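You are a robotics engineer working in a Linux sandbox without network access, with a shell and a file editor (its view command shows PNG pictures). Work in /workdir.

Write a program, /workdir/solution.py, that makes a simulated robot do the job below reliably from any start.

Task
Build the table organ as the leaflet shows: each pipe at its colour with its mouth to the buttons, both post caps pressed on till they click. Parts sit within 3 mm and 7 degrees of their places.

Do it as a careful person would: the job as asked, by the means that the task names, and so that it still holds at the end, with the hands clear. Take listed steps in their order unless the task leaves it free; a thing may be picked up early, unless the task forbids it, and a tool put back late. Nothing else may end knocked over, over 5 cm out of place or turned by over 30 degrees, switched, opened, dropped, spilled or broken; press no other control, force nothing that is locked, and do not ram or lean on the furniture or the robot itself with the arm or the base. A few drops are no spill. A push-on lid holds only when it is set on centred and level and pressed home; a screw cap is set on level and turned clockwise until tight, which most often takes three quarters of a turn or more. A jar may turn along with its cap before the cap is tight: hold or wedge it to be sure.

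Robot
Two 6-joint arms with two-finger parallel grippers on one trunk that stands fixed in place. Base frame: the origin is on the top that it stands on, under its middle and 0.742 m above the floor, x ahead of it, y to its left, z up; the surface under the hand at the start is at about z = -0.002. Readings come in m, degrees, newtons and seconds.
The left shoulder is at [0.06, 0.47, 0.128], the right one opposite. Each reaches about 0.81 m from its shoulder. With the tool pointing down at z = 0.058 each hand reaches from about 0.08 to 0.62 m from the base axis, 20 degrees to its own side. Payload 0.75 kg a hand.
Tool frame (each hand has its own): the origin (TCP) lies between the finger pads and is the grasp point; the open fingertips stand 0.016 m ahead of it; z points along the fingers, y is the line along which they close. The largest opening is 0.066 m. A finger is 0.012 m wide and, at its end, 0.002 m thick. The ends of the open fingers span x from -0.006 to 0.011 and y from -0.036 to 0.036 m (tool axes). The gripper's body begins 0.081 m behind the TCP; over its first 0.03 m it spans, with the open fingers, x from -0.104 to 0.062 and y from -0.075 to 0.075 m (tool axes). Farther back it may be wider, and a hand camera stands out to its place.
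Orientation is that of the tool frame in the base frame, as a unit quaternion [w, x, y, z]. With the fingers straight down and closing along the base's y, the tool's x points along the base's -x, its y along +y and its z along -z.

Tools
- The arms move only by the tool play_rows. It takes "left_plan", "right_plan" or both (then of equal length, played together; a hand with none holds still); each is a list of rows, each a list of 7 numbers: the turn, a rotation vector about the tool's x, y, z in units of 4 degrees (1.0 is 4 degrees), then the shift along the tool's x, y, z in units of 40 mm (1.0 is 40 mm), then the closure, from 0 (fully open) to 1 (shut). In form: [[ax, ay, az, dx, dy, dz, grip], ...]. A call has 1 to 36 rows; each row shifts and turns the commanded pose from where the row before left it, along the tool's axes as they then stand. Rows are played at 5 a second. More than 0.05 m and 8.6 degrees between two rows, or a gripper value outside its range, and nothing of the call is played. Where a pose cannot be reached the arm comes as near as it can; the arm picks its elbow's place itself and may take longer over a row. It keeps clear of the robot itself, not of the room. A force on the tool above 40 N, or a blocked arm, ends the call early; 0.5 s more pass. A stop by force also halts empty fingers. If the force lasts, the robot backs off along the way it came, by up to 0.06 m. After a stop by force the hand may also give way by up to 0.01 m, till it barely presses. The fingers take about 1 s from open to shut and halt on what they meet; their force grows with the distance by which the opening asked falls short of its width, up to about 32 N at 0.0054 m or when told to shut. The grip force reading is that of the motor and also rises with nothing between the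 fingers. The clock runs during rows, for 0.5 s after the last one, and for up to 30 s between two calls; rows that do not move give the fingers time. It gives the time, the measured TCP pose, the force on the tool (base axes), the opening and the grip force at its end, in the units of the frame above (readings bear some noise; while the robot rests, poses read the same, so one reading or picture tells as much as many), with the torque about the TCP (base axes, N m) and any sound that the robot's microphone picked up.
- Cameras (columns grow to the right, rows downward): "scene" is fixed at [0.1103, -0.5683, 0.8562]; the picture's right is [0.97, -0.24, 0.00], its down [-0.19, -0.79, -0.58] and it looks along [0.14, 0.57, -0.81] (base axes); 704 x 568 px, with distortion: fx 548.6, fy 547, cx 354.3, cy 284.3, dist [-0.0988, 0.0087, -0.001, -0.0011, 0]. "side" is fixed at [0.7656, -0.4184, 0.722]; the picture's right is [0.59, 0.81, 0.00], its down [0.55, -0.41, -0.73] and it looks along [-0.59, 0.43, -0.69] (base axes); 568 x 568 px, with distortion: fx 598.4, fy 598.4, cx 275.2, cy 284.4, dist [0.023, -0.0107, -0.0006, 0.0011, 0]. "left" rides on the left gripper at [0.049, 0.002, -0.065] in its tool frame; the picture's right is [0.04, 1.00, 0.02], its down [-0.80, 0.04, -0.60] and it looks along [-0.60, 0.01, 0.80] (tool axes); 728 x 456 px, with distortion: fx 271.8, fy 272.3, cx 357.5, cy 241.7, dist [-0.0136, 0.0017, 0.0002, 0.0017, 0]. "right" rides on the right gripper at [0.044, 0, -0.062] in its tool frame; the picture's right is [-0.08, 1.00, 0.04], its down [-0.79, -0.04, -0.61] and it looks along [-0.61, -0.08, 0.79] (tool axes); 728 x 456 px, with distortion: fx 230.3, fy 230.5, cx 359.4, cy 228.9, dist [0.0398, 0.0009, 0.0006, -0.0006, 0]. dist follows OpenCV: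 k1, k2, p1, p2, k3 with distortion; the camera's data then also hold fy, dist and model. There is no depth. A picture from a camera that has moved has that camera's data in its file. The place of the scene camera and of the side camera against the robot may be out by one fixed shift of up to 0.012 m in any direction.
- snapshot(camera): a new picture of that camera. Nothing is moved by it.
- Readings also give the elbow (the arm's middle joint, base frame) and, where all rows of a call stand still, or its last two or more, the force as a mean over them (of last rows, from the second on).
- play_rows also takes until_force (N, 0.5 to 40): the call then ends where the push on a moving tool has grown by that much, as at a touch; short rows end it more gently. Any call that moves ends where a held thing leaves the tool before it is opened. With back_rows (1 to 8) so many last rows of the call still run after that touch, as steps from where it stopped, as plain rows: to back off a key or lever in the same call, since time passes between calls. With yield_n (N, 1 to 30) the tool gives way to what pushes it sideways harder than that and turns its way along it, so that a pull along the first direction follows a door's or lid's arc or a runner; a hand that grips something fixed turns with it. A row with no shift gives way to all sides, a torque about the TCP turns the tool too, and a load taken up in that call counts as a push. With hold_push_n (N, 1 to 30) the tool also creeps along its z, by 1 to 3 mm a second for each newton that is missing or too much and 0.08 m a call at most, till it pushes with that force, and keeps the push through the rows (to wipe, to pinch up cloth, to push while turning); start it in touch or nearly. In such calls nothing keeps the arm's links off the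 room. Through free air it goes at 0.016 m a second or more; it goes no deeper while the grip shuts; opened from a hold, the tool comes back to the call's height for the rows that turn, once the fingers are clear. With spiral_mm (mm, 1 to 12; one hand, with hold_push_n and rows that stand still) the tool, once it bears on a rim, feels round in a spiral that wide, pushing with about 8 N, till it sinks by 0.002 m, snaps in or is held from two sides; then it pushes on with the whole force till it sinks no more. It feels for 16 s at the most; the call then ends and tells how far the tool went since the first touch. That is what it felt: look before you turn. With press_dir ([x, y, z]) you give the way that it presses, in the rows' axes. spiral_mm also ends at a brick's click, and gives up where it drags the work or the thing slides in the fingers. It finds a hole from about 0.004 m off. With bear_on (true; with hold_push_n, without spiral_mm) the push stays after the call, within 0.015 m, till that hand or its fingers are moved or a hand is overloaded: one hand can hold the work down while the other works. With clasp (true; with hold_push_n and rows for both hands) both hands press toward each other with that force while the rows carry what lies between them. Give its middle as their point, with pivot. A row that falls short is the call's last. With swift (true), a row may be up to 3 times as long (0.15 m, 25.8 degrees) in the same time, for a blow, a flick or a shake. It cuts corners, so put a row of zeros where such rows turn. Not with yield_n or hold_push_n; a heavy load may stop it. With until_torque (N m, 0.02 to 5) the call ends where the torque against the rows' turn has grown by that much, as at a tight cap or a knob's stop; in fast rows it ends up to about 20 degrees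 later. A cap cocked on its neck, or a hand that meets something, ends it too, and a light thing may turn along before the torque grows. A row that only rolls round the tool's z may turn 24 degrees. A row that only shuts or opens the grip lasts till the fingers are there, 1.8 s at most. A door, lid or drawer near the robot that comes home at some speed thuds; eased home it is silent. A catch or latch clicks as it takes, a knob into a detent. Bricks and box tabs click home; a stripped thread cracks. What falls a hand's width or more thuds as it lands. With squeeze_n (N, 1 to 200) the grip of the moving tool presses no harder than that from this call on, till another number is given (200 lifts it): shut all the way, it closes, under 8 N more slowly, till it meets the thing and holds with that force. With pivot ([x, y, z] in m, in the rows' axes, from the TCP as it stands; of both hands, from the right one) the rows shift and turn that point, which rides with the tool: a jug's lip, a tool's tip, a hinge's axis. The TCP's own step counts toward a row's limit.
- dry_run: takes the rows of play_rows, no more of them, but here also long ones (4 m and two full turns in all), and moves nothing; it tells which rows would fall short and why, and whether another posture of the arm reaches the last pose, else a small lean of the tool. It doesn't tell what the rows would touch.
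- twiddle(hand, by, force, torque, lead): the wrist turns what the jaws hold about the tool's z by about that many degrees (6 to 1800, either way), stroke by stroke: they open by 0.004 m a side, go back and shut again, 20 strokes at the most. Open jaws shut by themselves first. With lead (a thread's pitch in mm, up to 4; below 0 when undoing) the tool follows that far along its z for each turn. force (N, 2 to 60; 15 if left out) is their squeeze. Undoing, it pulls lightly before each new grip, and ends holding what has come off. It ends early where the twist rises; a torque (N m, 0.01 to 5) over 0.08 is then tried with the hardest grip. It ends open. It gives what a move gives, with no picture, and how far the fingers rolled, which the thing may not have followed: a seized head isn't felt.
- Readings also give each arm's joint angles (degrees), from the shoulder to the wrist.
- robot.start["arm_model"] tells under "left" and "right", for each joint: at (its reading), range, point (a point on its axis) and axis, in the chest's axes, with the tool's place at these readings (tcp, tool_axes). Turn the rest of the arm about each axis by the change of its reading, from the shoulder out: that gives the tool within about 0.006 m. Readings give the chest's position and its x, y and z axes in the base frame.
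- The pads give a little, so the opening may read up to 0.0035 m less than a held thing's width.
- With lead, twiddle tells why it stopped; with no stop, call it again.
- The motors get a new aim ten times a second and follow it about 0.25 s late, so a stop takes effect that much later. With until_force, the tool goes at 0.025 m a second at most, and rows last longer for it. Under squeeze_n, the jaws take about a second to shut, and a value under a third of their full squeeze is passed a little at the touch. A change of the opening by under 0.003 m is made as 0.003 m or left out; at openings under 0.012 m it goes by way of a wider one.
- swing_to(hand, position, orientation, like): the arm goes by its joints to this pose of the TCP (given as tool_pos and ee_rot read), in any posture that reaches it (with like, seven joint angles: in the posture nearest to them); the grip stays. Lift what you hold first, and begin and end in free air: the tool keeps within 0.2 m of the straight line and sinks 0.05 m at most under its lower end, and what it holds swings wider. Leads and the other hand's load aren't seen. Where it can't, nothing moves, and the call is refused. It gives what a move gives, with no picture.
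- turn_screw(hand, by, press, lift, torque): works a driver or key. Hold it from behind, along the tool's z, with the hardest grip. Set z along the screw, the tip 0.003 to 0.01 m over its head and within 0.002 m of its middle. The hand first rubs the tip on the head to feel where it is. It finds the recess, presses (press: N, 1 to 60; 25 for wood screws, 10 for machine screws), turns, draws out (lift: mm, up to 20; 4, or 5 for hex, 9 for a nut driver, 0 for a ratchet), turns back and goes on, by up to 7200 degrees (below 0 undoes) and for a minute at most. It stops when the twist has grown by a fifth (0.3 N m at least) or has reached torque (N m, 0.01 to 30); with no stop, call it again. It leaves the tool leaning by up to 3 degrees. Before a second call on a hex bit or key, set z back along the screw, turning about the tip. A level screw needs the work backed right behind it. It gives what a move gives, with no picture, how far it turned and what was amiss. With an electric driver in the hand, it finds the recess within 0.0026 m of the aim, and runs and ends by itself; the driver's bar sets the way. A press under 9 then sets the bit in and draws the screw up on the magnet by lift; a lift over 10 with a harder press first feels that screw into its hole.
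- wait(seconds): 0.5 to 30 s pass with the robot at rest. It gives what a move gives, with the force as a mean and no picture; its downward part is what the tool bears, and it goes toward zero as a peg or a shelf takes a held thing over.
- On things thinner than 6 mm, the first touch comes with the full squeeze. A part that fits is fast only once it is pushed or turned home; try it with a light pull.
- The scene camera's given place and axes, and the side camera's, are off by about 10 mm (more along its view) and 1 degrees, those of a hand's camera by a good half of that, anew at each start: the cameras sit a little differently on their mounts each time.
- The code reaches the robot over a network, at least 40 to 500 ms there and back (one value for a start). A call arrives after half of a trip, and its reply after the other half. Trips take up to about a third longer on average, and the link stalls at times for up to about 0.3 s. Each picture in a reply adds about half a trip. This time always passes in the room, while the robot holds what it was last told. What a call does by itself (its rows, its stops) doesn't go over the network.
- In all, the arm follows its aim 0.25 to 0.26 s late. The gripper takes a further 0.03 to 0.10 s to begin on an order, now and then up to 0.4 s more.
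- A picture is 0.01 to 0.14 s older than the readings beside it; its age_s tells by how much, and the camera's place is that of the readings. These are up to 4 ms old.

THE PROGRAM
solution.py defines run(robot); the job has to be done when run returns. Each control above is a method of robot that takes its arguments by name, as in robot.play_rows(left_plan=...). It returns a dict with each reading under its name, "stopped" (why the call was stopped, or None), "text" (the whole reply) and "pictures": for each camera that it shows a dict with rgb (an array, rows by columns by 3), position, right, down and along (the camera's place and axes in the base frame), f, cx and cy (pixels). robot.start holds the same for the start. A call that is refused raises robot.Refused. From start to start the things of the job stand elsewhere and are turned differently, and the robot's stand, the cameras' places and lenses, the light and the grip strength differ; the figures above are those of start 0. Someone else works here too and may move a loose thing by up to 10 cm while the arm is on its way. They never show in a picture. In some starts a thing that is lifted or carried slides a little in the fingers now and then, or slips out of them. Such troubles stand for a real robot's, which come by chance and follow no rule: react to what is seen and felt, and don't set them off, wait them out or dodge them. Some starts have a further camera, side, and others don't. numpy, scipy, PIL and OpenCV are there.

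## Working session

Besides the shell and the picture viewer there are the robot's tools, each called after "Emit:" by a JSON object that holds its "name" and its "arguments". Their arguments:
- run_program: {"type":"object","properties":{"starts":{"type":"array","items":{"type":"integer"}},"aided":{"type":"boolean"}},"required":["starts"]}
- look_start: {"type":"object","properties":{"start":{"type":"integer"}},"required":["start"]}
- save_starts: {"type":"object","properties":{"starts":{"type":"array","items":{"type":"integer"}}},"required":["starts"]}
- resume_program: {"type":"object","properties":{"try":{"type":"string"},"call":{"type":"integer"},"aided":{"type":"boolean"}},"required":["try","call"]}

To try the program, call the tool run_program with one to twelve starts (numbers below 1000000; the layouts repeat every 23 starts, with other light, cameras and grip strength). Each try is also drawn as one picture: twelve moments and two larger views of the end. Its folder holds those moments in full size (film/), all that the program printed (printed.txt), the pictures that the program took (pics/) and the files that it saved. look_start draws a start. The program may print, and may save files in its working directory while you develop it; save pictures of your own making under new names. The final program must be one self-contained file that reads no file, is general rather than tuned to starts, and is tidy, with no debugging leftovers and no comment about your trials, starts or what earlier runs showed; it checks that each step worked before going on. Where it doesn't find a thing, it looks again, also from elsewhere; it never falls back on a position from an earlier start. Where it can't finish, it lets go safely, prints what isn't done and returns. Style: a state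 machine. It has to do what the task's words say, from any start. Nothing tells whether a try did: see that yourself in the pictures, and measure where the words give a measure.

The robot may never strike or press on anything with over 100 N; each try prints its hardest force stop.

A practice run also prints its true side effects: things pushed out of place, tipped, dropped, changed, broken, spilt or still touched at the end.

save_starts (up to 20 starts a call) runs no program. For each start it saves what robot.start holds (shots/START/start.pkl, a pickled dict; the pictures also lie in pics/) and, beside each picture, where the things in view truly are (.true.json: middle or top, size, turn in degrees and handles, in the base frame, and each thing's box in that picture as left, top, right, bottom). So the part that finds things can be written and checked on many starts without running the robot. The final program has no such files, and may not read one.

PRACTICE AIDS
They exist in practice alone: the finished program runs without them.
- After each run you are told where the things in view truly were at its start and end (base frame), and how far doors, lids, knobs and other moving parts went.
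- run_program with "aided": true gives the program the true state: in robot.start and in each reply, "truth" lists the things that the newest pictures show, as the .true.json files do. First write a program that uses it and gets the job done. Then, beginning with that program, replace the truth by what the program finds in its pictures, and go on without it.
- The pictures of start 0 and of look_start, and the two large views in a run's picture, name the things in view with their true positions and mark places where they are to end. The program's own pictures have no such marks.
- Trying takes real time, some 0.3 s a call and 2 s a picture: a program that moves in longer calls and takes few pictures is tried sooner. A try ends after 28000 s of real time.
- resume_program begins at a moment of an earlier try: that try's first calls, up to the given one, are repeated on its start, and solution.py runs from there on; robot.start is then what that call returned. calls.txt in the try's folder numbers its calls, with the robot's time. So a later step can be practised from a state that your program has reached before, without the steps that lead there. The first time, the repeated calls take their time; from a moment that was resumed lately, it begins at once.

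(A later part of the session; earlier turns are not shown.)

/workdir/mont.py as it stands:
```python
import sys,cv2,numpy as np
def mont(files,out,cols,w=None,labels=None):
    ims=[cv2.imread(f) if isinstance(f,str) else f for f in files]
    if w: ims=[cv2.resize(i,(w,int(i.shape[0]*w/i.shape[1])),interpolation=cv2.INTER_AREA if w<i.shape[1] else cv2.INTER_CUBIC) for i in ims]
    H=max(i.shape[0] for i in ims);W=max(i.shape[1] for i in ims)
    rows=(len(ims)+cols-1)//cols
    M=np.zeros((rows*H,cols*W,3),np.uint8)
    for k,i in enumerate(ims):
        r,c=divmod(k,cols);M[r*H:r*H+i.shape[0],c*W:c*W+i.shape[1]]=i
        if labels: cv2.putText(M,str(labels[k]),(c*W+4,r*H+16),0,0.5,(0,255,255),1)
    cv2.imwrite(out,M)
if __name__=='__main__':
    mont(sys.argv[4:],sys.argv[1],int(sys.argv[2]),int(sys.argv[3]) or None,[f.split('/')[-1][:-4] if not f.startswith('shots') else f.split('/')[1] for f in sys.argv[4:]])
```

View /workdir/tmp/m1.png

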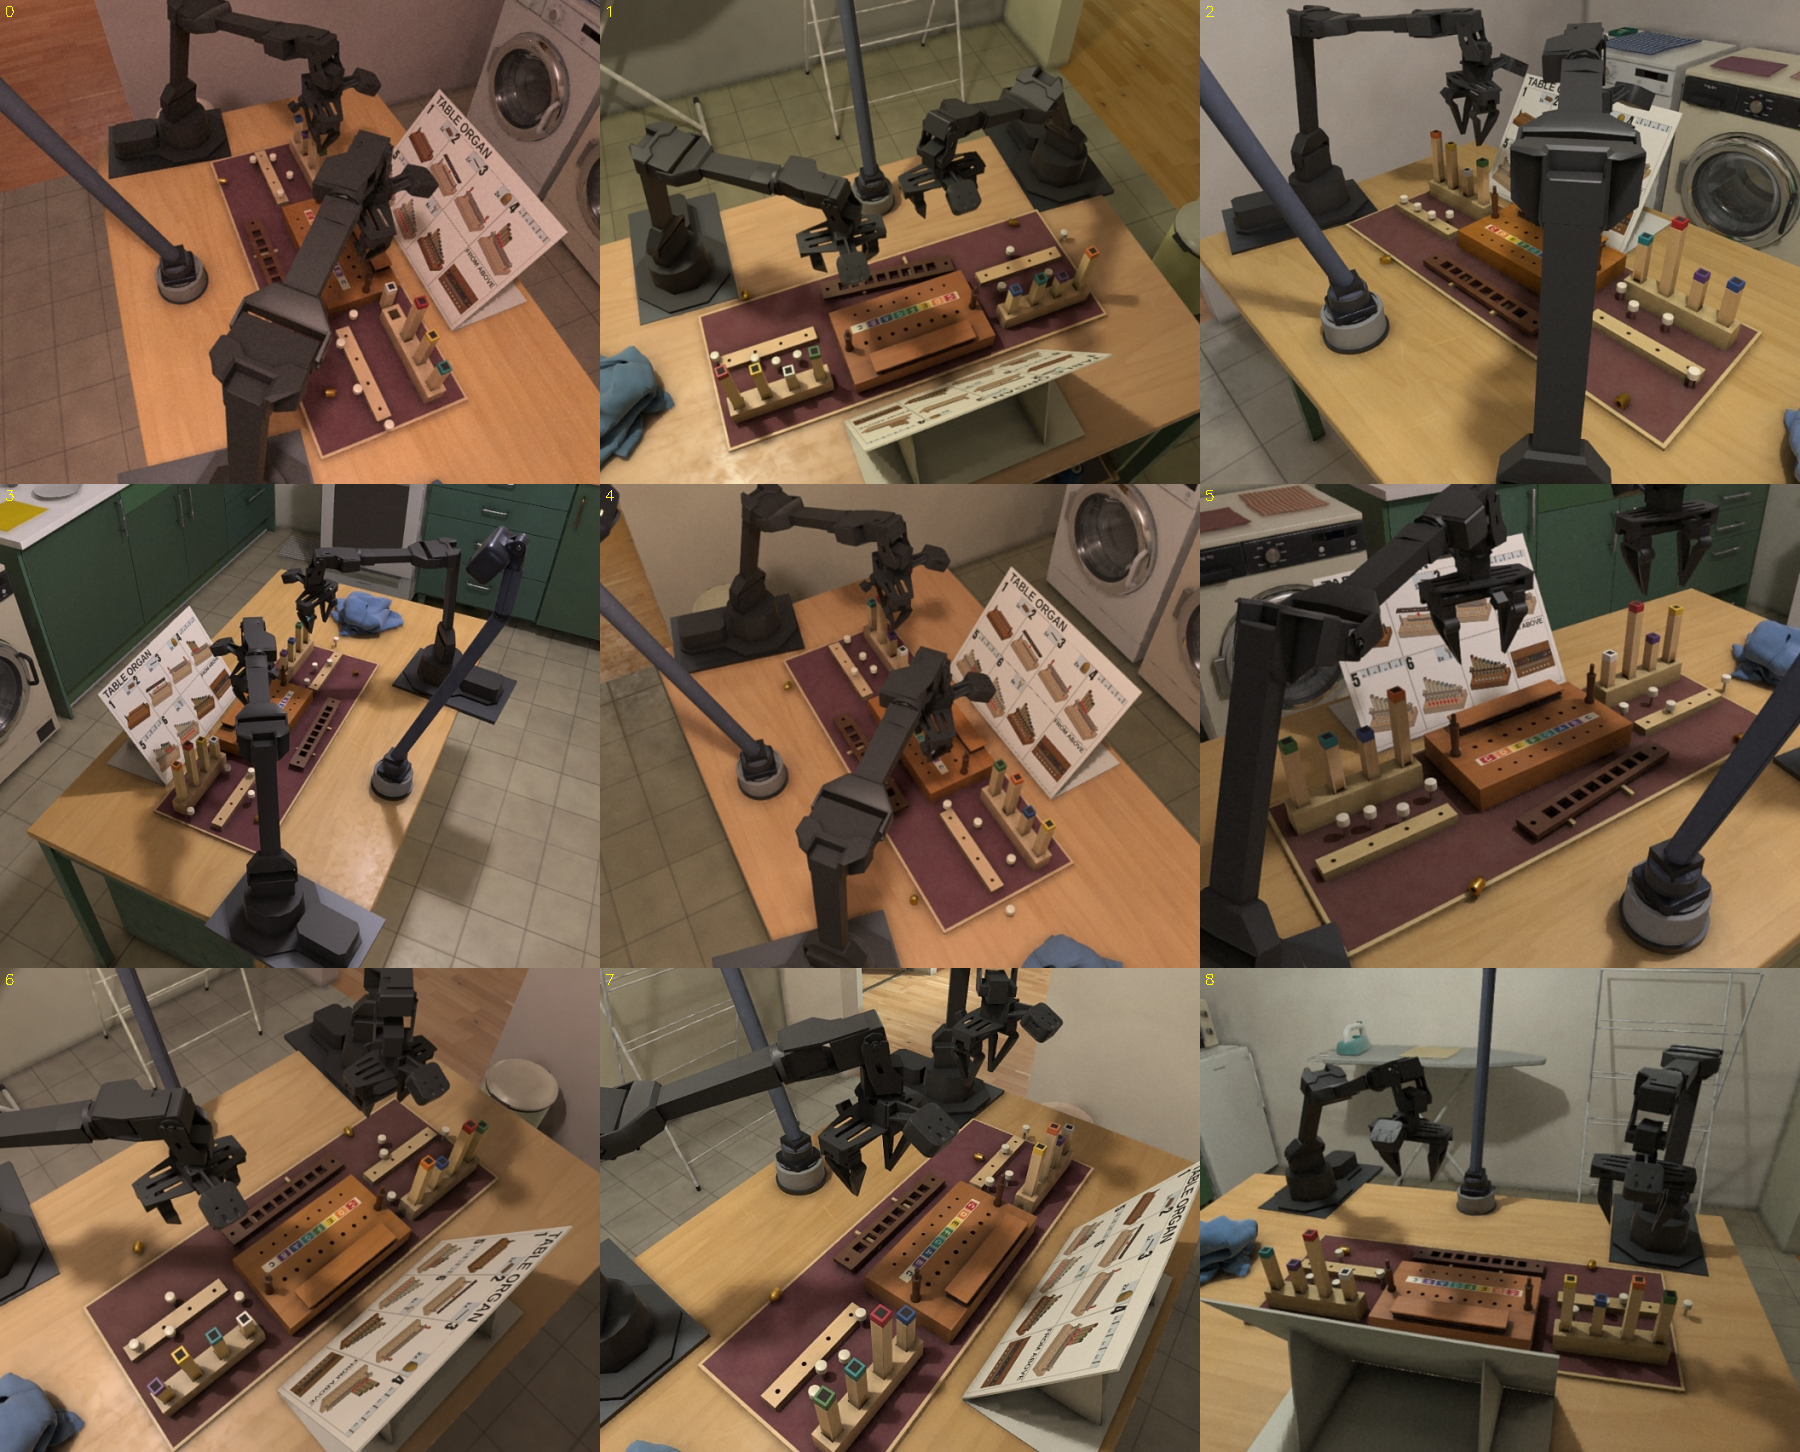

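View /workdir/tmp/m2.png

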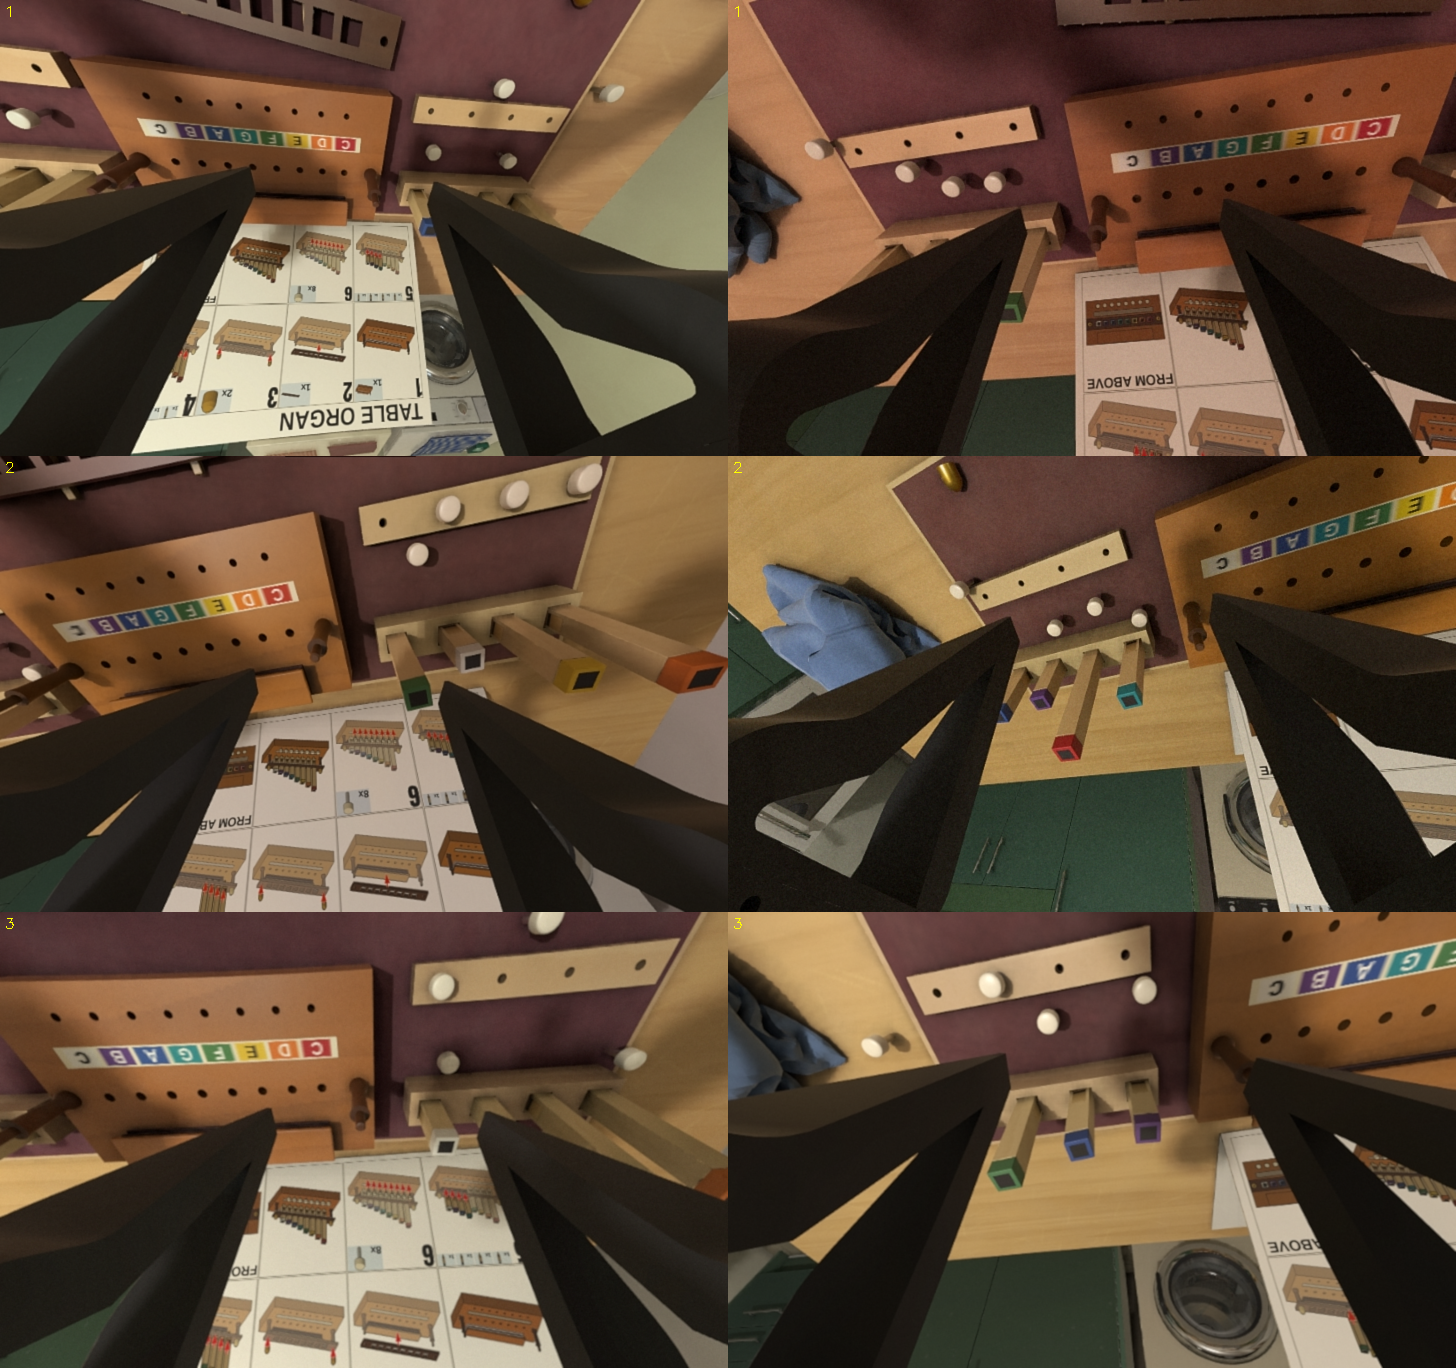

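```bash
cd /workdir; python3 - <<'E'
import json,glob
for s in range(20):
    th={}
    for f in glob.glob(f'shots/{s}/pics/*.true.json'):
        for t in json.load(open(f))['things']: th[(t['name'],tuple(t['centre']))]=t
    r=[t for t in th.values() if t['name']=='pipe rack']
    print(s,[(t['centre'],t['size'],t['yaw'],t['foot_top_z']) for t in r])
    b=[t for t in th.values() if t['name']=='organ button']
    print('   B',len(b),b[0]['size'],[(t['centre'][0],t['centre'][1],t['foot_top_z'][0],t['tilt']) for t in sorted(b,key=lambda t:t['centre'][1])])
    p=[t for t in th.values() if 'tipped' in t['name']]
    print('   P',p[0]['size'][0],[(t['name'][:2],t['centre'][0],t['centre'][1],t['size'][2],int(t['yaw']))+((t['tilt'],) if t['tilt'] else ()) for t in sorted(p,key=lambda t:t['centre'][1])])
E
cat > solution.py <<'E'
import numpy as np, time
from scipy.spatial.transform import Rotation as Rot
def Rdown(yaw=0,pitch=0):
    R0=np.diag([-1.,1,-1])
    return Rot.from_euler('z',yaw,degrees=True).as_matrix()@Rot.from_euler('y',-pitch,degrees=True).as_matrix()@R0
def q(R):
    x=Rot.from_matrix(R).as_quat(); return [float(x[3]),float(x[0]),float(x[1]),float(x[2])]
def run(robot):
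    print([k for k in dir(robot) if not k.startswith('_')])
    def go(h,p,yaw=0,pitch=0,snap=True):
        try:
            r=robot.swing_to(hand=h,position=list(p),orientation=q(Rdown(yaw,pitch)))
            print(h,p,yaw,pitch,'->',r[h+'_tool_pos'],r[h+'_ee_rot'],r[h+'_joint angles'],r['stopped'],r['time_s'])
        except robot.Refused as e: print('refused',p,e)
        if snap: robot.snapshot(camera=h)
    print(robot.start.get('truth'))
    r=robot.play_rows(left_plan=[[0,0,0,0,0,-0.5,0]]*2)
    print(r['text'],list(r.keys()),list(r['pictures']))
    go('right',(0.25,-0.3,0.28),snap=False)
    go('left',(0.45,0.12,0.26),0,10)
    go('left',(0.47,0.02,0.26),0,10)
    go('left',(0.47,-0.06,0.26),0,10)
    go('left',(0.46,-0.04,0.16),0,10)
    go('left',(0.46,0.07,0.16),0,10)
    go('left',(0.25,0.0,0.2),0,-30)
    go('left',(0.22,0.0,0.1),0,0)
    go('left',(0.15,0.0,0.12),0,-30)
    go('left',(0.2,0.25,0.2),0,-30)
    go('left',(0.25,0.25,0.1),0,0)
    go('right',(0.2,-0.27,0.2),0,-30)
    go('right',(0.3,-0.27,0.1),0,0)
    robot.snapshot(camera='scene')
    robot.snapshot(camera='side')
E
```

```text
0 [([0.191, -0.02, 0.017], [0.279, 0.041, 0.008], 97.0, [0.013, 0.021])]
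   B 7 [0.017, 0.017, 0.035] [(0.283, -0.329, 0.005, 0), (0.28, -0.235, 0.005, 0), (0.323, -0.183, 0.005, 0), (0.257, 0.171, 0.005, 0), (0.293, 0.224, 0.005, 0), (0.267, 0.297, 0.005, 0), (0.216, 0.301, 0.005, 0)]
   P 0.019 [('te', 0.415, -0.359, 0.125, 96), ('ye', 0.41, -0.309, 0.145, -168), ('re', 0.405, -0.258, 0.176, 1), ('wh', 0.393, -0.178, 0.099, 92), ('gr', 0.359, 0.181, 0.137, 96), ('or', 0.353, 0.232, 0.159, -168), ('pu', 0.348, 0.283, 0.104, 0), ('bl', 0.343, 0.334, 0.114, 96)]
1 [([0.236, -0.04, 0.018], [0.294, 0.043, 0.009], 85.0, [0.014, 0.022])]
   B 7 [0.018, 0.018, 0.037] [(0.345, -0.355, 0.006, 0), (0.365, -0.317, 0.006, 0), (0.364, -0.273, 0.006, 0), (0.35, 0.179, 0.006, 0), (0.27, 0.237, 0.006, 0), (0.352, 0.289, 0.006, 0), (0.262, 0.378, -0.002, 0)]
   P 0.02 [('re', 0.431, -0.404, 0.185, -82), ('ye', 0.429, -0.35, 0.153, 92), ('wh', 0.427, -0.296, 0.104, -92), ('gr', 0.426, -0.242, 0.145, -4), ('bl', 0.412, 0.168, 0.12, -90), ('te', 0.41, 0.222, 0.131, 92), ('pu', 0.408, 0.276, 0.11, 92), ('or', 0.407, 0.33, 0.167, 7)]
2 [([0.222, -0.031, 0.014], [0.288, 0.042, 0.009], 103.0, [0.01, 0.019])]
   B 7 [0.017, 0.017, 0.036] [(0.429, -0.278, 0.002, 0), (0.405, -0.224, 0.002, 0), (0.422, -0.176, 0.002, 0), (0.281, 0.217, 0.002, 0), (0.247, 0.236, 0.002, 0), (0.235, 0.288, 0.002, 0), (0.223, 0.339, 0.002, 0)]
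   P 0.019 [('bl', 0.492, -0.337, 0.118, -173), ('pu', 0.48, -0.285, 0.107, 14), ('re', 0.467, -0.234, 0.181, 103), ('te', 0.455, -0.183, 0.129, -72), ('gr', 0.362, 0.21, 0.142, 109), ('wh', 0.35, 0.261, 0.102, -73), ('ye', 0.337, 0.312, 0.15, 10), ('or', 0.325, 0.364, 0.164, 17)]
3 [([0.256, -0.052, 0.01], [0.287, 0.042, 0.009], 98.0, [0.006, 0.014])]
   B 7 [0.017, 0.017, 0.036] [(0.368, -0.326, -0.002, 0), (0.398, -0.286, -0.002, 0), (0.38, -0.207, -0.002, 0), (0.317, 0.179, -0.002, 0), (0.377, 0.2, -0.002, 0), (0.275, 0.241, -0.002, 0), (0.37, 0.363, -0.002, 0)]
   P 0.019 [('te', 0.478, -0.367, 0.128, -169), ('gr', 0.473, -0.315, 0.141, -169), ('bl', 0.468, -0.263, 0.118, -78), ('pu', 0.462, -0.21, 0.107, -87), ('wh', 0.422, 0.19, 0.102, 3), ('ye', 0.416, 0.242, 0.149, 96), ('re', 0.411, 0.294, 0.181, 0), ('or', 0.406, 0.347, 0.163, 96)]
4 [([0.23, -0.034, 0.012], [0.282, 0.041, 0.008], 102.0, [0.008, 0.016])]
   B 7 [0.017, 0.017, 0.036] [(0.429, -0.348, 0.0, 0), (0.396, -0.254, 0.0, 0), (0.352, -0.197, 0.0, 0), (0.308, 0.21, 0.0, 0), (0.262, 0.216, 0.0, 0), (0.295, 0.26, 0.0, 0), (0.272, 0.329, 0.0, 0)]
   P 0.019 [('ye', 0.483, -0.352, 0.147, 102), ('bl', 0.473, -0.302, 0.116, 102), ('or', 0.462, -0.251, 0.16, -84), ('gr', 0.452, -0.2, 0.139, 102), ('wh', 0.373, 0.186, 0.1, 108), ('pu', 0.363, 0.237, 0.105, 6), ('re', 0.353, 0.288, 0.178, 102), ('te', 0.343, 0.338, 0.126, -163)]
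5 [([0.232, -0.058, 0.01], [0.294, 0.043, 0.009], 104.0, [0.006, 0.015])]
   B 7 [0.018, 0.018, 0.037] [(0.392, -0.282, -0.002, 0), (0.34, -0.281, -0.002, 0), (0.372, -0.202, -0.002, 0), (0.327, 0.175, -0.002, 0), (0.293, 0.23, -0.002, 0), (0.308, 0.273, -0.002, 0), (0.309, 0.311, -0.002, 0)]
   P 0.02 [('ye', 0.462, -0.374, 0.153, -88), ('pu', 0.454, -0.32, 0.11, 98), ('re', 0.447, -0.267, 0.185, -169), ('wh', 0.44, -0.213, 0.105, 104), ('or', 0.383, 0.195, 0.167, -76), ('bl', 0.376, 0.249, 0.121, 12), ('te', 0.369, 0.302, 0.132, -76), ('gr', 0.361, 0.355, 0.145, 14)]
6 [([0.277, 0.08, 0.017], [0.289, 0.042, 0.009], 96.0, [0.012, 0.021])]
   B 7 [0.017, 0.017, 0.037] [(0.402, -0.237, 0.005, 0), (0.347, -0.209, 0.005, 0), (0.416, -0.108, 0.005, 0), (0.406, 0.249, 0.005, 0), (0.314, 0.305, 0.005, 0), (0.282, 0.327, 0.005, 0), (0.343, 0.455, 0.005, 0)]
   P 0.019 [('pu', 0.494, -0.286, 0.108, 101), ('ye', 0.489, -0.233, 0.15, 95), ('te', 0.484, -0.18, 0.129, -177), ('wh', 0.479, -0.127, 0.103, 95), ('or', 0.441, 0.276, 0.165, -177), ('bl', 0.436, 0.329, 0.119, 95), ('re', 0.431, 0.381, 0.182, 95), ('gr', 0.427, 0.434, 0.142, 101)]
7 [([0.242, 0.017, 0.011], [0.295, 0.043, 0.009], 91.0, [0.007, 0.015])]
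   B 7 [0.018, 0.018, 0.037] [(0.362, -0.297, -0.001, 0), (0.376, -0.263, -0.001, 0), (0.346, -0.194, -0.001, 0), (0.34, 0.207, -0.001, 0), (0.361, 0.25, -0.001, 0), (0.31, 0.324, -0.001, 0), (0.311, 0.419, -0.001, 0)]
   P 0.02 [('gr', 0.441, -0.356, 0.145, 8), ('te', 0.439, -0.302, 0.132, 92), ('re', 0.437, -0.248, 0.186, -88), ('bl', 0.436, -0.194, 0.121, -93), ('ye', 0.422, 0.219, 0.154, -178), ('or', 0.42, 0.274, 0.168, -82), ('pu', 0.419, 0.328, 0.11, 176), ('wh', 0.417, 0.382, 0.105, 92)]
8 [([0.258, 0.084, 0.017], [0.285, 0.042, 0.009], 94.0, [0.013, 0.021])]
   B 7 [0.017, 0.017, 0.036] [(0.332, -0.211, 0.005, 0), (0.425, -0.159, 0.005, 0), (0.373, -0.09, 0.005, 0), (0.38, 0.305, 0.005, 0), (0.345, 0.36, 0.005, 0), (0.324, 0.393, 0.005, 0), (0.305, 0.515, -0.002, 0)]
   P 0.019 [('te', 0.471, -0.26, 0.127, 94), ('pu', 0.468, -0.208, 0.107, 94), ('re', 0.464, -0.156, 0.18, -86), ('wh', 0.461, -0.103, 0.101, 94), ('ye', 0.436, 0.295, 0.148, 94), ('bl', 0.432, 0.348, 0.117, 178), ('or', 0.429, 0.4, 0.162, -88), ('gr', 0.426, 0.452, 0.141, 94)]
9 [([0.228, 0.002, 0.014], [0.287, 0.042, 0.009], 92.0, [0.009, 0.018])]
   B 7 [0.017, 0.017, 0.036] [(0.339, -0.329, 0.002, 0), (0.294, -0.269, 0.002, 0), (0.368, -0.236, 0.002, 0), (0.37, 0.226, 0.002, 0), (0.315, 0.24, 0.002, 0), (0.35, 0.323, 0.002, 0), (0.468, 0.418, -0.006, 0)]
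   P 0.019 [('pu', 0.422, -0.372, 0.107, -6), ('te', 0.422, -0.319, 0.128, 174), ('or', 0.422, -0.267, 0.163, 90), ('bl', 0.422, -0.214, 0.118, 90), ('re', 0.42, 0.188, 0.181, 90), ('wh', 0.42, 0.241, 0.102, 6), ('ye', 0.42, 0.293, 0.149, -84), ('gr', 0.42, 0.346, 0.141, 90)]
10 [([0.248, -0.045, 0.016], [0.287, 0.042, 0.009], 92.0, [0.012, 0.021])]
   B 7 [0.017, 0.017, 0.036] [(0.342, -0.3, 0.004, 0), (0.382, -0.298, 0.004, 0), (0.364, -0.265, 0.004, 0), (0.314, 0.154, 0.004, 0), (0.259, 0.205, 0.004, 0), (0.379, 0.246, 0.004, 0), (0.375, 0.325, 0.004, 0)]
   P 0.019 [('bl', 0.454, -0.398, 0.118, 93), ('wh', 0.45, -0.346, 0.102, 99), ('re', 0.447, -0.293, 0.181, 93), ('te', 0.444, -0.241, 0.128, 93), ('gr', 0.419, 0.16, 0.141, 88), ('ye', 0.416, 0.213, 0.149, -175), ('or', 0.413, 0.265, 0.163, 2), ('pu', 0.41, 0.318, 0.107, 9)]
11 [([0.256, -0.026, 0.01], [0.28, 0.041, 0.008], -88.0, [0.006, 0.014])]
   B 7 [0.017, 0.017, 0.035] [(0.356, -0.333, -0.002, 0), (0.291, -0.287, -0.002, 0), (0.355, -0.216, -0.002, 0), (0.319, 0.15, -0.002, 0), (0.371, 0.204, -0.002, 0), (0.362, 0.263, -0.002, 0), (0.401, 0.316, -0.002, 0)]
   P 0.019 [('or', 0.421, -0.399, 0.159, -86), ('te', 0.423, -0.347, 0.125, 89), ('ye', 0.425, -0.296, 0.145, 88), ('wh', 0.428, -0.245, 0.099, 4), ('re', 0.443, 0.146, 0.176, -8), ('pu', 0.445, 0.198, 0.104, 176), ('bl', 0.447, 0.249, 0.115, 175), ('gr', 0.449, 0.3, 0.138, 90)]
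12 [([0.269, 0.016, 0.013], [0.285, 0.042, 0.009], 89.0, [0.009, 0.018])]
   B 7 [0.017, 0.017, 0.036] [(0.337, -0.284, 0.001, 0), (0.356, -0.231, 0.001, 0), (0.338, -0.144, 0.001, 0), (0.36, 0.22, 0.001, 0), (0.36, 0.273, 0.001, 0), (0.318, 0.344, 0.001, 0), (0.388, 0.408, 0.001, 0)]
   P 0.019 [('re', 0.459, -0.336, 0.18, 88), ('ye', 0.46, -0.284, 0.148, -96), ('wh', 0.46, -0.232, 0.101, 174), ('te', 0.461, -0.18, 0.127, 89), ('pu', 0.464, 0.219, 0.106, 89), ('bl', 0.465, 0.272, 0.117, 89), ('gr', 0.465, 0.324, 0.14, -96), ('or', 0.466, 0.376, 0.162, 89)]
13 [([0.267, 0.023, 0.017], [0.285, 0.042, 0.009], 92.0, [0.013, 0.021])]
   B 7 [0.017, 0.017, 0.036] [(0.416, -0.31, 0.005, 0), (0.373, -0.266, 0.005, 0), (0.348, -0.152, 0.005, 0), (0.399, 0.198, 0.005, 0), (0.321, 0.267, 0.005, 0), (0.372, 0.282, 0.005, 0), (0.388, 0.405, 0.005, 0)]
   P 0.019 [('ye', 0.45, -0.331, 0.148, -83), ('re', 0.45, -0.279, 0.18, -89), ('or', 0.449, -0.226, 0.162, -5), ('te', 0.449, -0.174, 0.128, -95), ('gr', 0.445, 0.226, 0.141, 91), ('wh', 0.445, 0.278, 0.101, 180), ('bl', 0.444, 0.33, 0.117, 0), ('pu', 0.444, 0.383, 0.107, 4)]
14 [([0.246, 0.002, 0.019], [0.287, 0.042, 0.009], 88.0, [0.014, 0.023])]
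   B 7 [0.017, 0.017, 0.036] [(0.38, -0.279, 0.007, 0), (0.325, -0.27, 0.007, 0), (0.382, -0.223, 0.007, 0), (0.376, 0.196, 0.007, 0), (0.414, 0.221, 0.007, 0), (0.403, 0.274, 0.007, 0), (0.406, 0.369, 0.007, 0)]
   P 0.019 [('or', 0.4, -0.368, 0.163, 85), ('gr', 0.405, -0.315, 0.141, 85), ('re', 0.409, -0.263, 0.181, 85), ('pu', 0.414, -0.21, 0.107, 178), ('bl', 0.45, 0.19, 0.118, 88), ('wh', 0.455, 0.243, 0.102, -89), ('te', 0.459, 0.295, 0.128, 85), ('ye', 0.464, 0.348, 0.149, -1)]
15 [([0.252, -0.045, 0.011], [0.279, 0.041, 0.008], 86.0, [0.007, 0.015])]
   B 7 [0.017, 0.017, 0.035] [(0.36, -0.368, -0.001, 0), (0.384, -0.286, -0.001, 0), (0.349, -0.245, -0.001, 0), (0.369, 0.169, -0.001, 0), (0.42, 0.214, -0.001, 0), (0.356, 0.246, -0.001, 0), (0.318, 0.322, -0.001, 0)]
   P 0.019 [('or', 0.415, -0.405, 0.159, 86), ('te', 0.418, -0.354, 0.125, -2), ('re', 0.421, -0.303, 0.176, 1), ('wh', 0.425, -0.252, 0.099, 2), ('ye', 0.451, 0.137, 0.145, 86), ('bl', 0.454, 0.188, 0.114, 86), ('gr', 0.458, 0.239, 0.137, 86), ('pu', 0.461, 0.29, 0.104, 179)]
16 [([0.235, -0.024, 0.013], [0.295, 0.043, 0.009], 94.0, [0.008, 0.017])]
   B 7 [0.018, 0.018, 0.037] [(0.402, -0.352, 0.0, 0), (0.319, -0.262, 0.0, 0), (0.346, -0.229, 0.0, 0), (0.323, 0.175, 0.0, 0), (0.237, 0.192, 0.0, 0), (0.283, 0.274, 0.0, 0), (0.281, 0.323, 0.0, 0)]
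   P 0.02 [('gr', 0.482, -0.368, 0.145, 101), ('te', 0.472, -0.315, 0.132, 106), ('re', 0.462, -0.262, 0.186, -79), ('wh', 0.452, -0.209, 0.105, 101), ('or', 0.375, 0.197, 0.168, -75), ('pu', 0.364, 0.25, 0.11, 12), ('ye', 0.354, 0.303, 0.153, -84), ('bl', 0.344, 0.357, 0.121, 101)]
17 [([0.227, -0.028, 0.014], [0.298, 0.044, 0.009], 99.0, [0.01, 0.019])]
   B 7 [0.018, 0.018, 0.038] [(0.405, -0.33, 0.002, 0), (0.4, -0.24, 0.002, 0), (0.43, -0.173, 0.002, 0), (0.347, 0.171, 0.002, 0), (0.311, 0.249, 0.002, 0), (0.229, 0.28, 0.002, 0), (0.302, 0.354, 0.002, 0)]
   P 0.02 [('or', 0.481, -0.365, 0.17, 99), ('re', 0.473, -0.311, 0.188, 99), ('bl', 0.464, -0.257, 0.122, -177), ('te', 0.456, -0.203, 0.133, 105), ('ye', 0.392, 0.209, 0.155, -75), ('pu', 0.383, 0.263, 0.111, 15), ('wh', 0.375, 0.317, 0.106, 99), ('gr', 0.366, 0.371, 0.147, -75)]
18 [([0.237, -0.029, 0.013], [0.28, 0.041, 0.008], 92.0, [0.009, 0.017])]
   B 7 [0.017, 0.017, 0.035] [(0.313, -0.316, 0.001, 0), (0.392, -0.246, 0.001, 0), (0.327, -0.221, 0.001, 0), (0.356, 0.173, 0.001, 0), (0.29, 0.224, 0.001, 0), (0.357, 0.246, 0.001, 0), (0.336, 0.341, 0.001, 0)]
   P 0.019 [('gr', 0.435, -0.371, 0.138, 92), ('wh', 0.434, -0.32, 0.099, 92), ('ye', 0.432, -0.269, 0.146, 92), ('re', 0.43, -0.218, 0.176, -82), ('or', 0.416, 0.174, 0.159, -90), ('pu', 0.414, 0.225, 0.104, 92), ('te', 0.412, 0.276, 0.125, 94), ('bl', 0.411, 0.328, 0.115, 93)]
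19 [([0.275, 0.018, 0.01], [0.285, 0.042, 0.009], 83.0, [0.005, 0.014])]
   B 7 [0.017, 0.017, 0.036] [(0.364, -0.316, -0.002, 0), (0.383, -0.265, -0.002, 0), (0.341, -0.206, -0.002, 0), (0.44, 0.194, -0.002, 0), (0.413, 0.235, -0.002, 0), (0.344, 0.283, -0.002, 0), (0.407, 0.424, -0.01, 0)]
   P 0.019 [('ye', 0.43, -0.373, 0.148, -90), ('or', 0.435, -0.321, 0.162, -90), ('bl', 0.44, -0.269, 0.117, 88), ('re', 0.445, -0.216, 0.18, 84), ('pu', 0.485, 0.181, 0.107, 84), ('gr', 0.49, 0.233, 0.14, -9), ('wh', 0.496, 0.285, 0.101, 84), ('te', 0.501, 0.337, 0.127, 84)]
```

Emit:
{"name": "run_program", "arguments": {"starts": [0], "aided": true}}

```text
start 0: the program ran to its end; ended at 19 s after 28 calls; force stops 0; side effects: none; picture: runs/003_start0/film.png
truly, at the start (base frame, m): pipe rack middle [0.191, -0.02, 0.017], turned 97.0 degrees; red tipped pipe middle [0.405, -0.258, 0.093], turned 1.0 degrees; organ button middle [0.257, 0.171, 0.023], turned 63.0 degrees; orange tipped pipe middle [0.353, 0.232, 0.085], turned -168.0 degrees; organ button middle [0.293, 0.224, 0.023], turned 120.0 degrees; yellow tipped pipe middle [0.41, -0.309, 0.078], turned -168.0 degrees; organ button middle [0.267, 0.297, 0.023], turned 39.0 degrees; green tipped pipe middle [0.359, 0.181, 0.074], turned 96.0 degrees; organ button middle [0.216, 0.301, 0.023], turned 67.0 degrees; teal tipped pipe middle [0.415, -0.359, 0.068], turned 96.0 degrees; organ button middle [0.323, -0.183, 0.023], turned 158.0 degrees; blue tipped pipe middle [0.343, 0.334, 0.063], turned 96.0 degrees; organ button middle [0.28, -0.235, 0.023], turned -154.0 degrees; purple tipped pipe middle [0.348, 0.283, 0.058], turned 0.0 degrees; organ button middle [0.283, -0.329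, 0.023], turned -65.0 degrees; white tipped pipe middle [0.393, -0.178, 0.055], turned 92.0 degrees
truly, at the end (base frame, m): pipe rack middle [0.191, -0.02, 0.017], turned 97.0 degrees; red tipped pipe middle [0.405, -0.258, 0.093], turned 1.0 degrees; organ button middle [0.257, 0.171, 0.023], turned 63.0 degrees; orange tipped pipe middle [0.353, 0.232, 0.085], turned -168.0 degrees; organ button middle [0.293, 0.224, 0.023], turned 120.0 degrees; yellow tipped pipe middle [0.41, -0.309, 0.078], turned -168.0 degrees; organ button middle [0.267, 0.297, 0.023], turned 39.0 degrees; green tipped pipe middle [0.359, 0.181, 0.074], turned 96.0 degrees; organ button middle [0.216, 0.301, 0.023], turned 67.0 degrees; teal tipped pipe middle [0.415, -0.359, 0.068], turned 96.0 degrees; organ button middle [0.323, -0.183, 0.023], turned 158.0 degrees; blue tipped pipe middle [0.343, 0.334, 0.063], turned 96.0 degrees; organ button middle [0.28, -0.235, 0.023], turned -154.0 degrees; purple tipped pipe middle [0.348, 0.283, 0.058], turned 0.0 degrees; organ button middle [0.283, -0.329, 0.023], turned -65.0 degrees; white tipped pipe middle [0.393, -0.178, 0.055], turned 92.0 degrees
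.2, 51.4]
left_elbow: [0.1523, 0.3529, 0.395]
right_tool_pos: [0.3204, -0.1469, 0.2336]
right_ee_rot: [-0.007, -0.004, 1.0, -0.007]
right_force: [-0.9, 0.1, -0.2]
right_moment: [0.08, -0.04, 0.04]
right_opening: 0.066
right_gripper_force: 0.1
right_joint angles: [51.1, 11.8, 0.0, 73.6, 0.2, 95.7, 50.6]
right_elbow: [0.1349, -0.3771, 0.409]
left joints allow a turn about the tool's z of: [220.0, -120.0]
chest position: [0.0002, 0.0002, 0.128]
chest axes: [[1.0, 0.0, 0.0], [0.0, 1.0, 0.0], [0.0, 0.0, 1.0]] ['stopped', 'text', 'time_s', 'left_tool_pos', 'left_ee_rot', 'left_force', 'left_moment', 'left_opening', 'left_gripper_force', 'left_joint angles', 'left_elbow', 'right_tool_pos', 'right_ee_rot', 'right_force', 'right_moment', 'right_opening', 'right_gripper_force', 'right_joint angles', 'right_elbow', "left joints allow a turn about the tool's z of", 'chest position', 'chest axes', 'truth', 'pictures'] []
right (0.25, -0.3, 0.28) 0 0 -> [0.2507, -0.2971, 0.2761] [-0.004, 0.001, 1.0, -0.004] [42.1, -18.2, 0.0, 99.7, 0.1, 99.1, 42.1] None 2.5
left (0.45, 0.12, 0.26) 0 10 -> [0.4488, 0.1202, 0.2497] [0.076, -0.001, 0.997, 0.01] [44.6, 36.3, 0.0, 31.7, -7.2, 106.5, 42.2] None 3.8
refused (0.47, 0.02, 0.26) it found no way there; nothing moved
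refused (0.47, -0.06, 0.26) it found no way there; nothing moved
refused (0.46, -0.04, 0.16) it found no way there; nothing moved
left (0.46, 0.07, 0.16) 0 10 -> [0.4589, 0.0702, 0.1543] [0.082, 0.005, 0.997, 0.006] [47.6, 42.6, 0.0, 39.2, -7.3, 92.3, 46.4] None 6.3
left (0.25, 0.0, 0.2) 0 -30 -> [0.2514, 0.0005, 0.1903] [-0.262, -0.002, 0.965, 0.011] [58.3, 51.1, 0.0, 21.0, 29.9, 122.3, 71.6] None 8.1
left (0.22, 0.0, 0.1) 0 0 -> [0.2206, 0.0019, 0.0824] [-0.009, -0.005, 1.0, 0.017] [70.9, 32.2, 0.0, 70.8, 0.3, 79.2, 71.4] None 10.1
left (0.15, 0.0, 0.12) 0 -30 -> [0.1475, 0.004, 0.1107] [-0.257, -0.004, 0.966, 0.014] [68.3, 33.0, 0.0, 69.2, 27.0, 91.0, 66.2] None 11.7
left (0.2, 0.25, 0.2) 0 -30 -> [0.2008, 0.2474, 0.195] [-0.264, -0.003, 0.965, 0.006] [42.8, -4.1, 0.0, 106.5, 20.2, 100.8, 42.8] None 13.6
left (0.25, 0.25, 0.1) 0 0 -> [0.2496, 0.2508, 0.0952] [-0.008, -0.001, 1.0, 0.008] [49.0, -6.0, 0.0, 123.4, 0.2, 64.0, 49.0] None 15.4
right (0.2, -0.27, 0.2) 0 -30 -> [0.2002, -0.2697, 0.1986] [-0.254, 0.001, 0.967, -0.003] [40.2, -7.8, 0.0, 109.5, 18.6, 101.2, 40.2] None 16.8
right (0.3, -0.27, 0.1) 0 0 -> [0.2974, -0.2691, 0.0983] [-0.006, -0.001, 1.0, -0.003] [40.1, -2.8, 0.0, 119.1, 0.3, 64.6, 39.8] None 18.6
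```

```bash
cd /workdir; ls runs/003_start0 runs/003_start0/pics runs/003_start0/film; cat runs/003_start0/calls.txt | head -8; head -c 600 runs/003_start0/printed.txt; cd runs/003_start0/pics; python3 ../../../mont.py ../../../tmp/m1.png 2 900 $(ls *.png | grep -v 000_ | head -6);  python3 ../../../mont.py ../../../tmp/m2.png 2 900 $(ls *.png | grep -v 000_ | tail -n +7)
```

```text
runs/003_start0:
calls.txt
film
film.png
pics
printed.txt
solution.py

runs/003_start0/film:
00_0s.png
01_0s.png
02_5s.png
03_5s.png
04_10s.png
05_10s.png
06_15s.png
07_15s.png
08_19s.png
09_19s.png
10_19s.png
11_19s.png

runs/003_start0/pics:
000_left.json
000_left.png
000_right.json
000_right.png
000_scene.json
000_scene.png
000_side.json
000_side.png
004_left.json
004_left.png
006_left.json
006_left.png
008_left.json
008_left.png
010_left.json
010_left.png
013_left.json
013_left.png
015_left.json
015_left.png
018_left.json
018_left.png
020_left.json
020_left.png
022_left.json
022_left.png
025_left.json
025_left.png
027_right.json
027_right.png
029_right.json
029_right.png
030_scene.json
030_scene.png
031_side.json
031_side.png
1 1.0 s play_rows
2 2.5 s swing_to
3 3.8 s swing_to
4 4.0 s snapshot
5 4.3 s snapshot
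6 4.7 s snapshot
7 5.0 s snapshot
8 6.3 s swing_to
['Refused', 'start']
[{'name': 'pipe rack', 'centre': [0.191, -0.02, 0.017], 'size': [0.279, 0.041, 0.008], 'yaw': 97.0, 'tilt': 0, 'foot_top_z': [0.013, 0.021]}, {'name': 'red tipped pipe', 'centre': [0.405, -0.258, 0.093], 'size': [0.019, 0.019, 0.176], 'yaw': 1.0, 'tilt': 0, 'foot_top_z': [0.005, 0.181]}, {'name': 'organ button', 'centre': [0.257, 0.171, 0.023], 'size': [0.017, 0.017, 0.035], 'yaw': 63.0, 'tilt': 0, 'foot_top_z': [0.005, 0.041]}, {'name': 'orange tipped pipe', 'centre': [0.353, 0.232, 0.085], 'size': [0.019, 0.019, 0.159], 'yaw': -168.0, 'tilt': 0, 'foot_top_z': [0.005, 0.1
```

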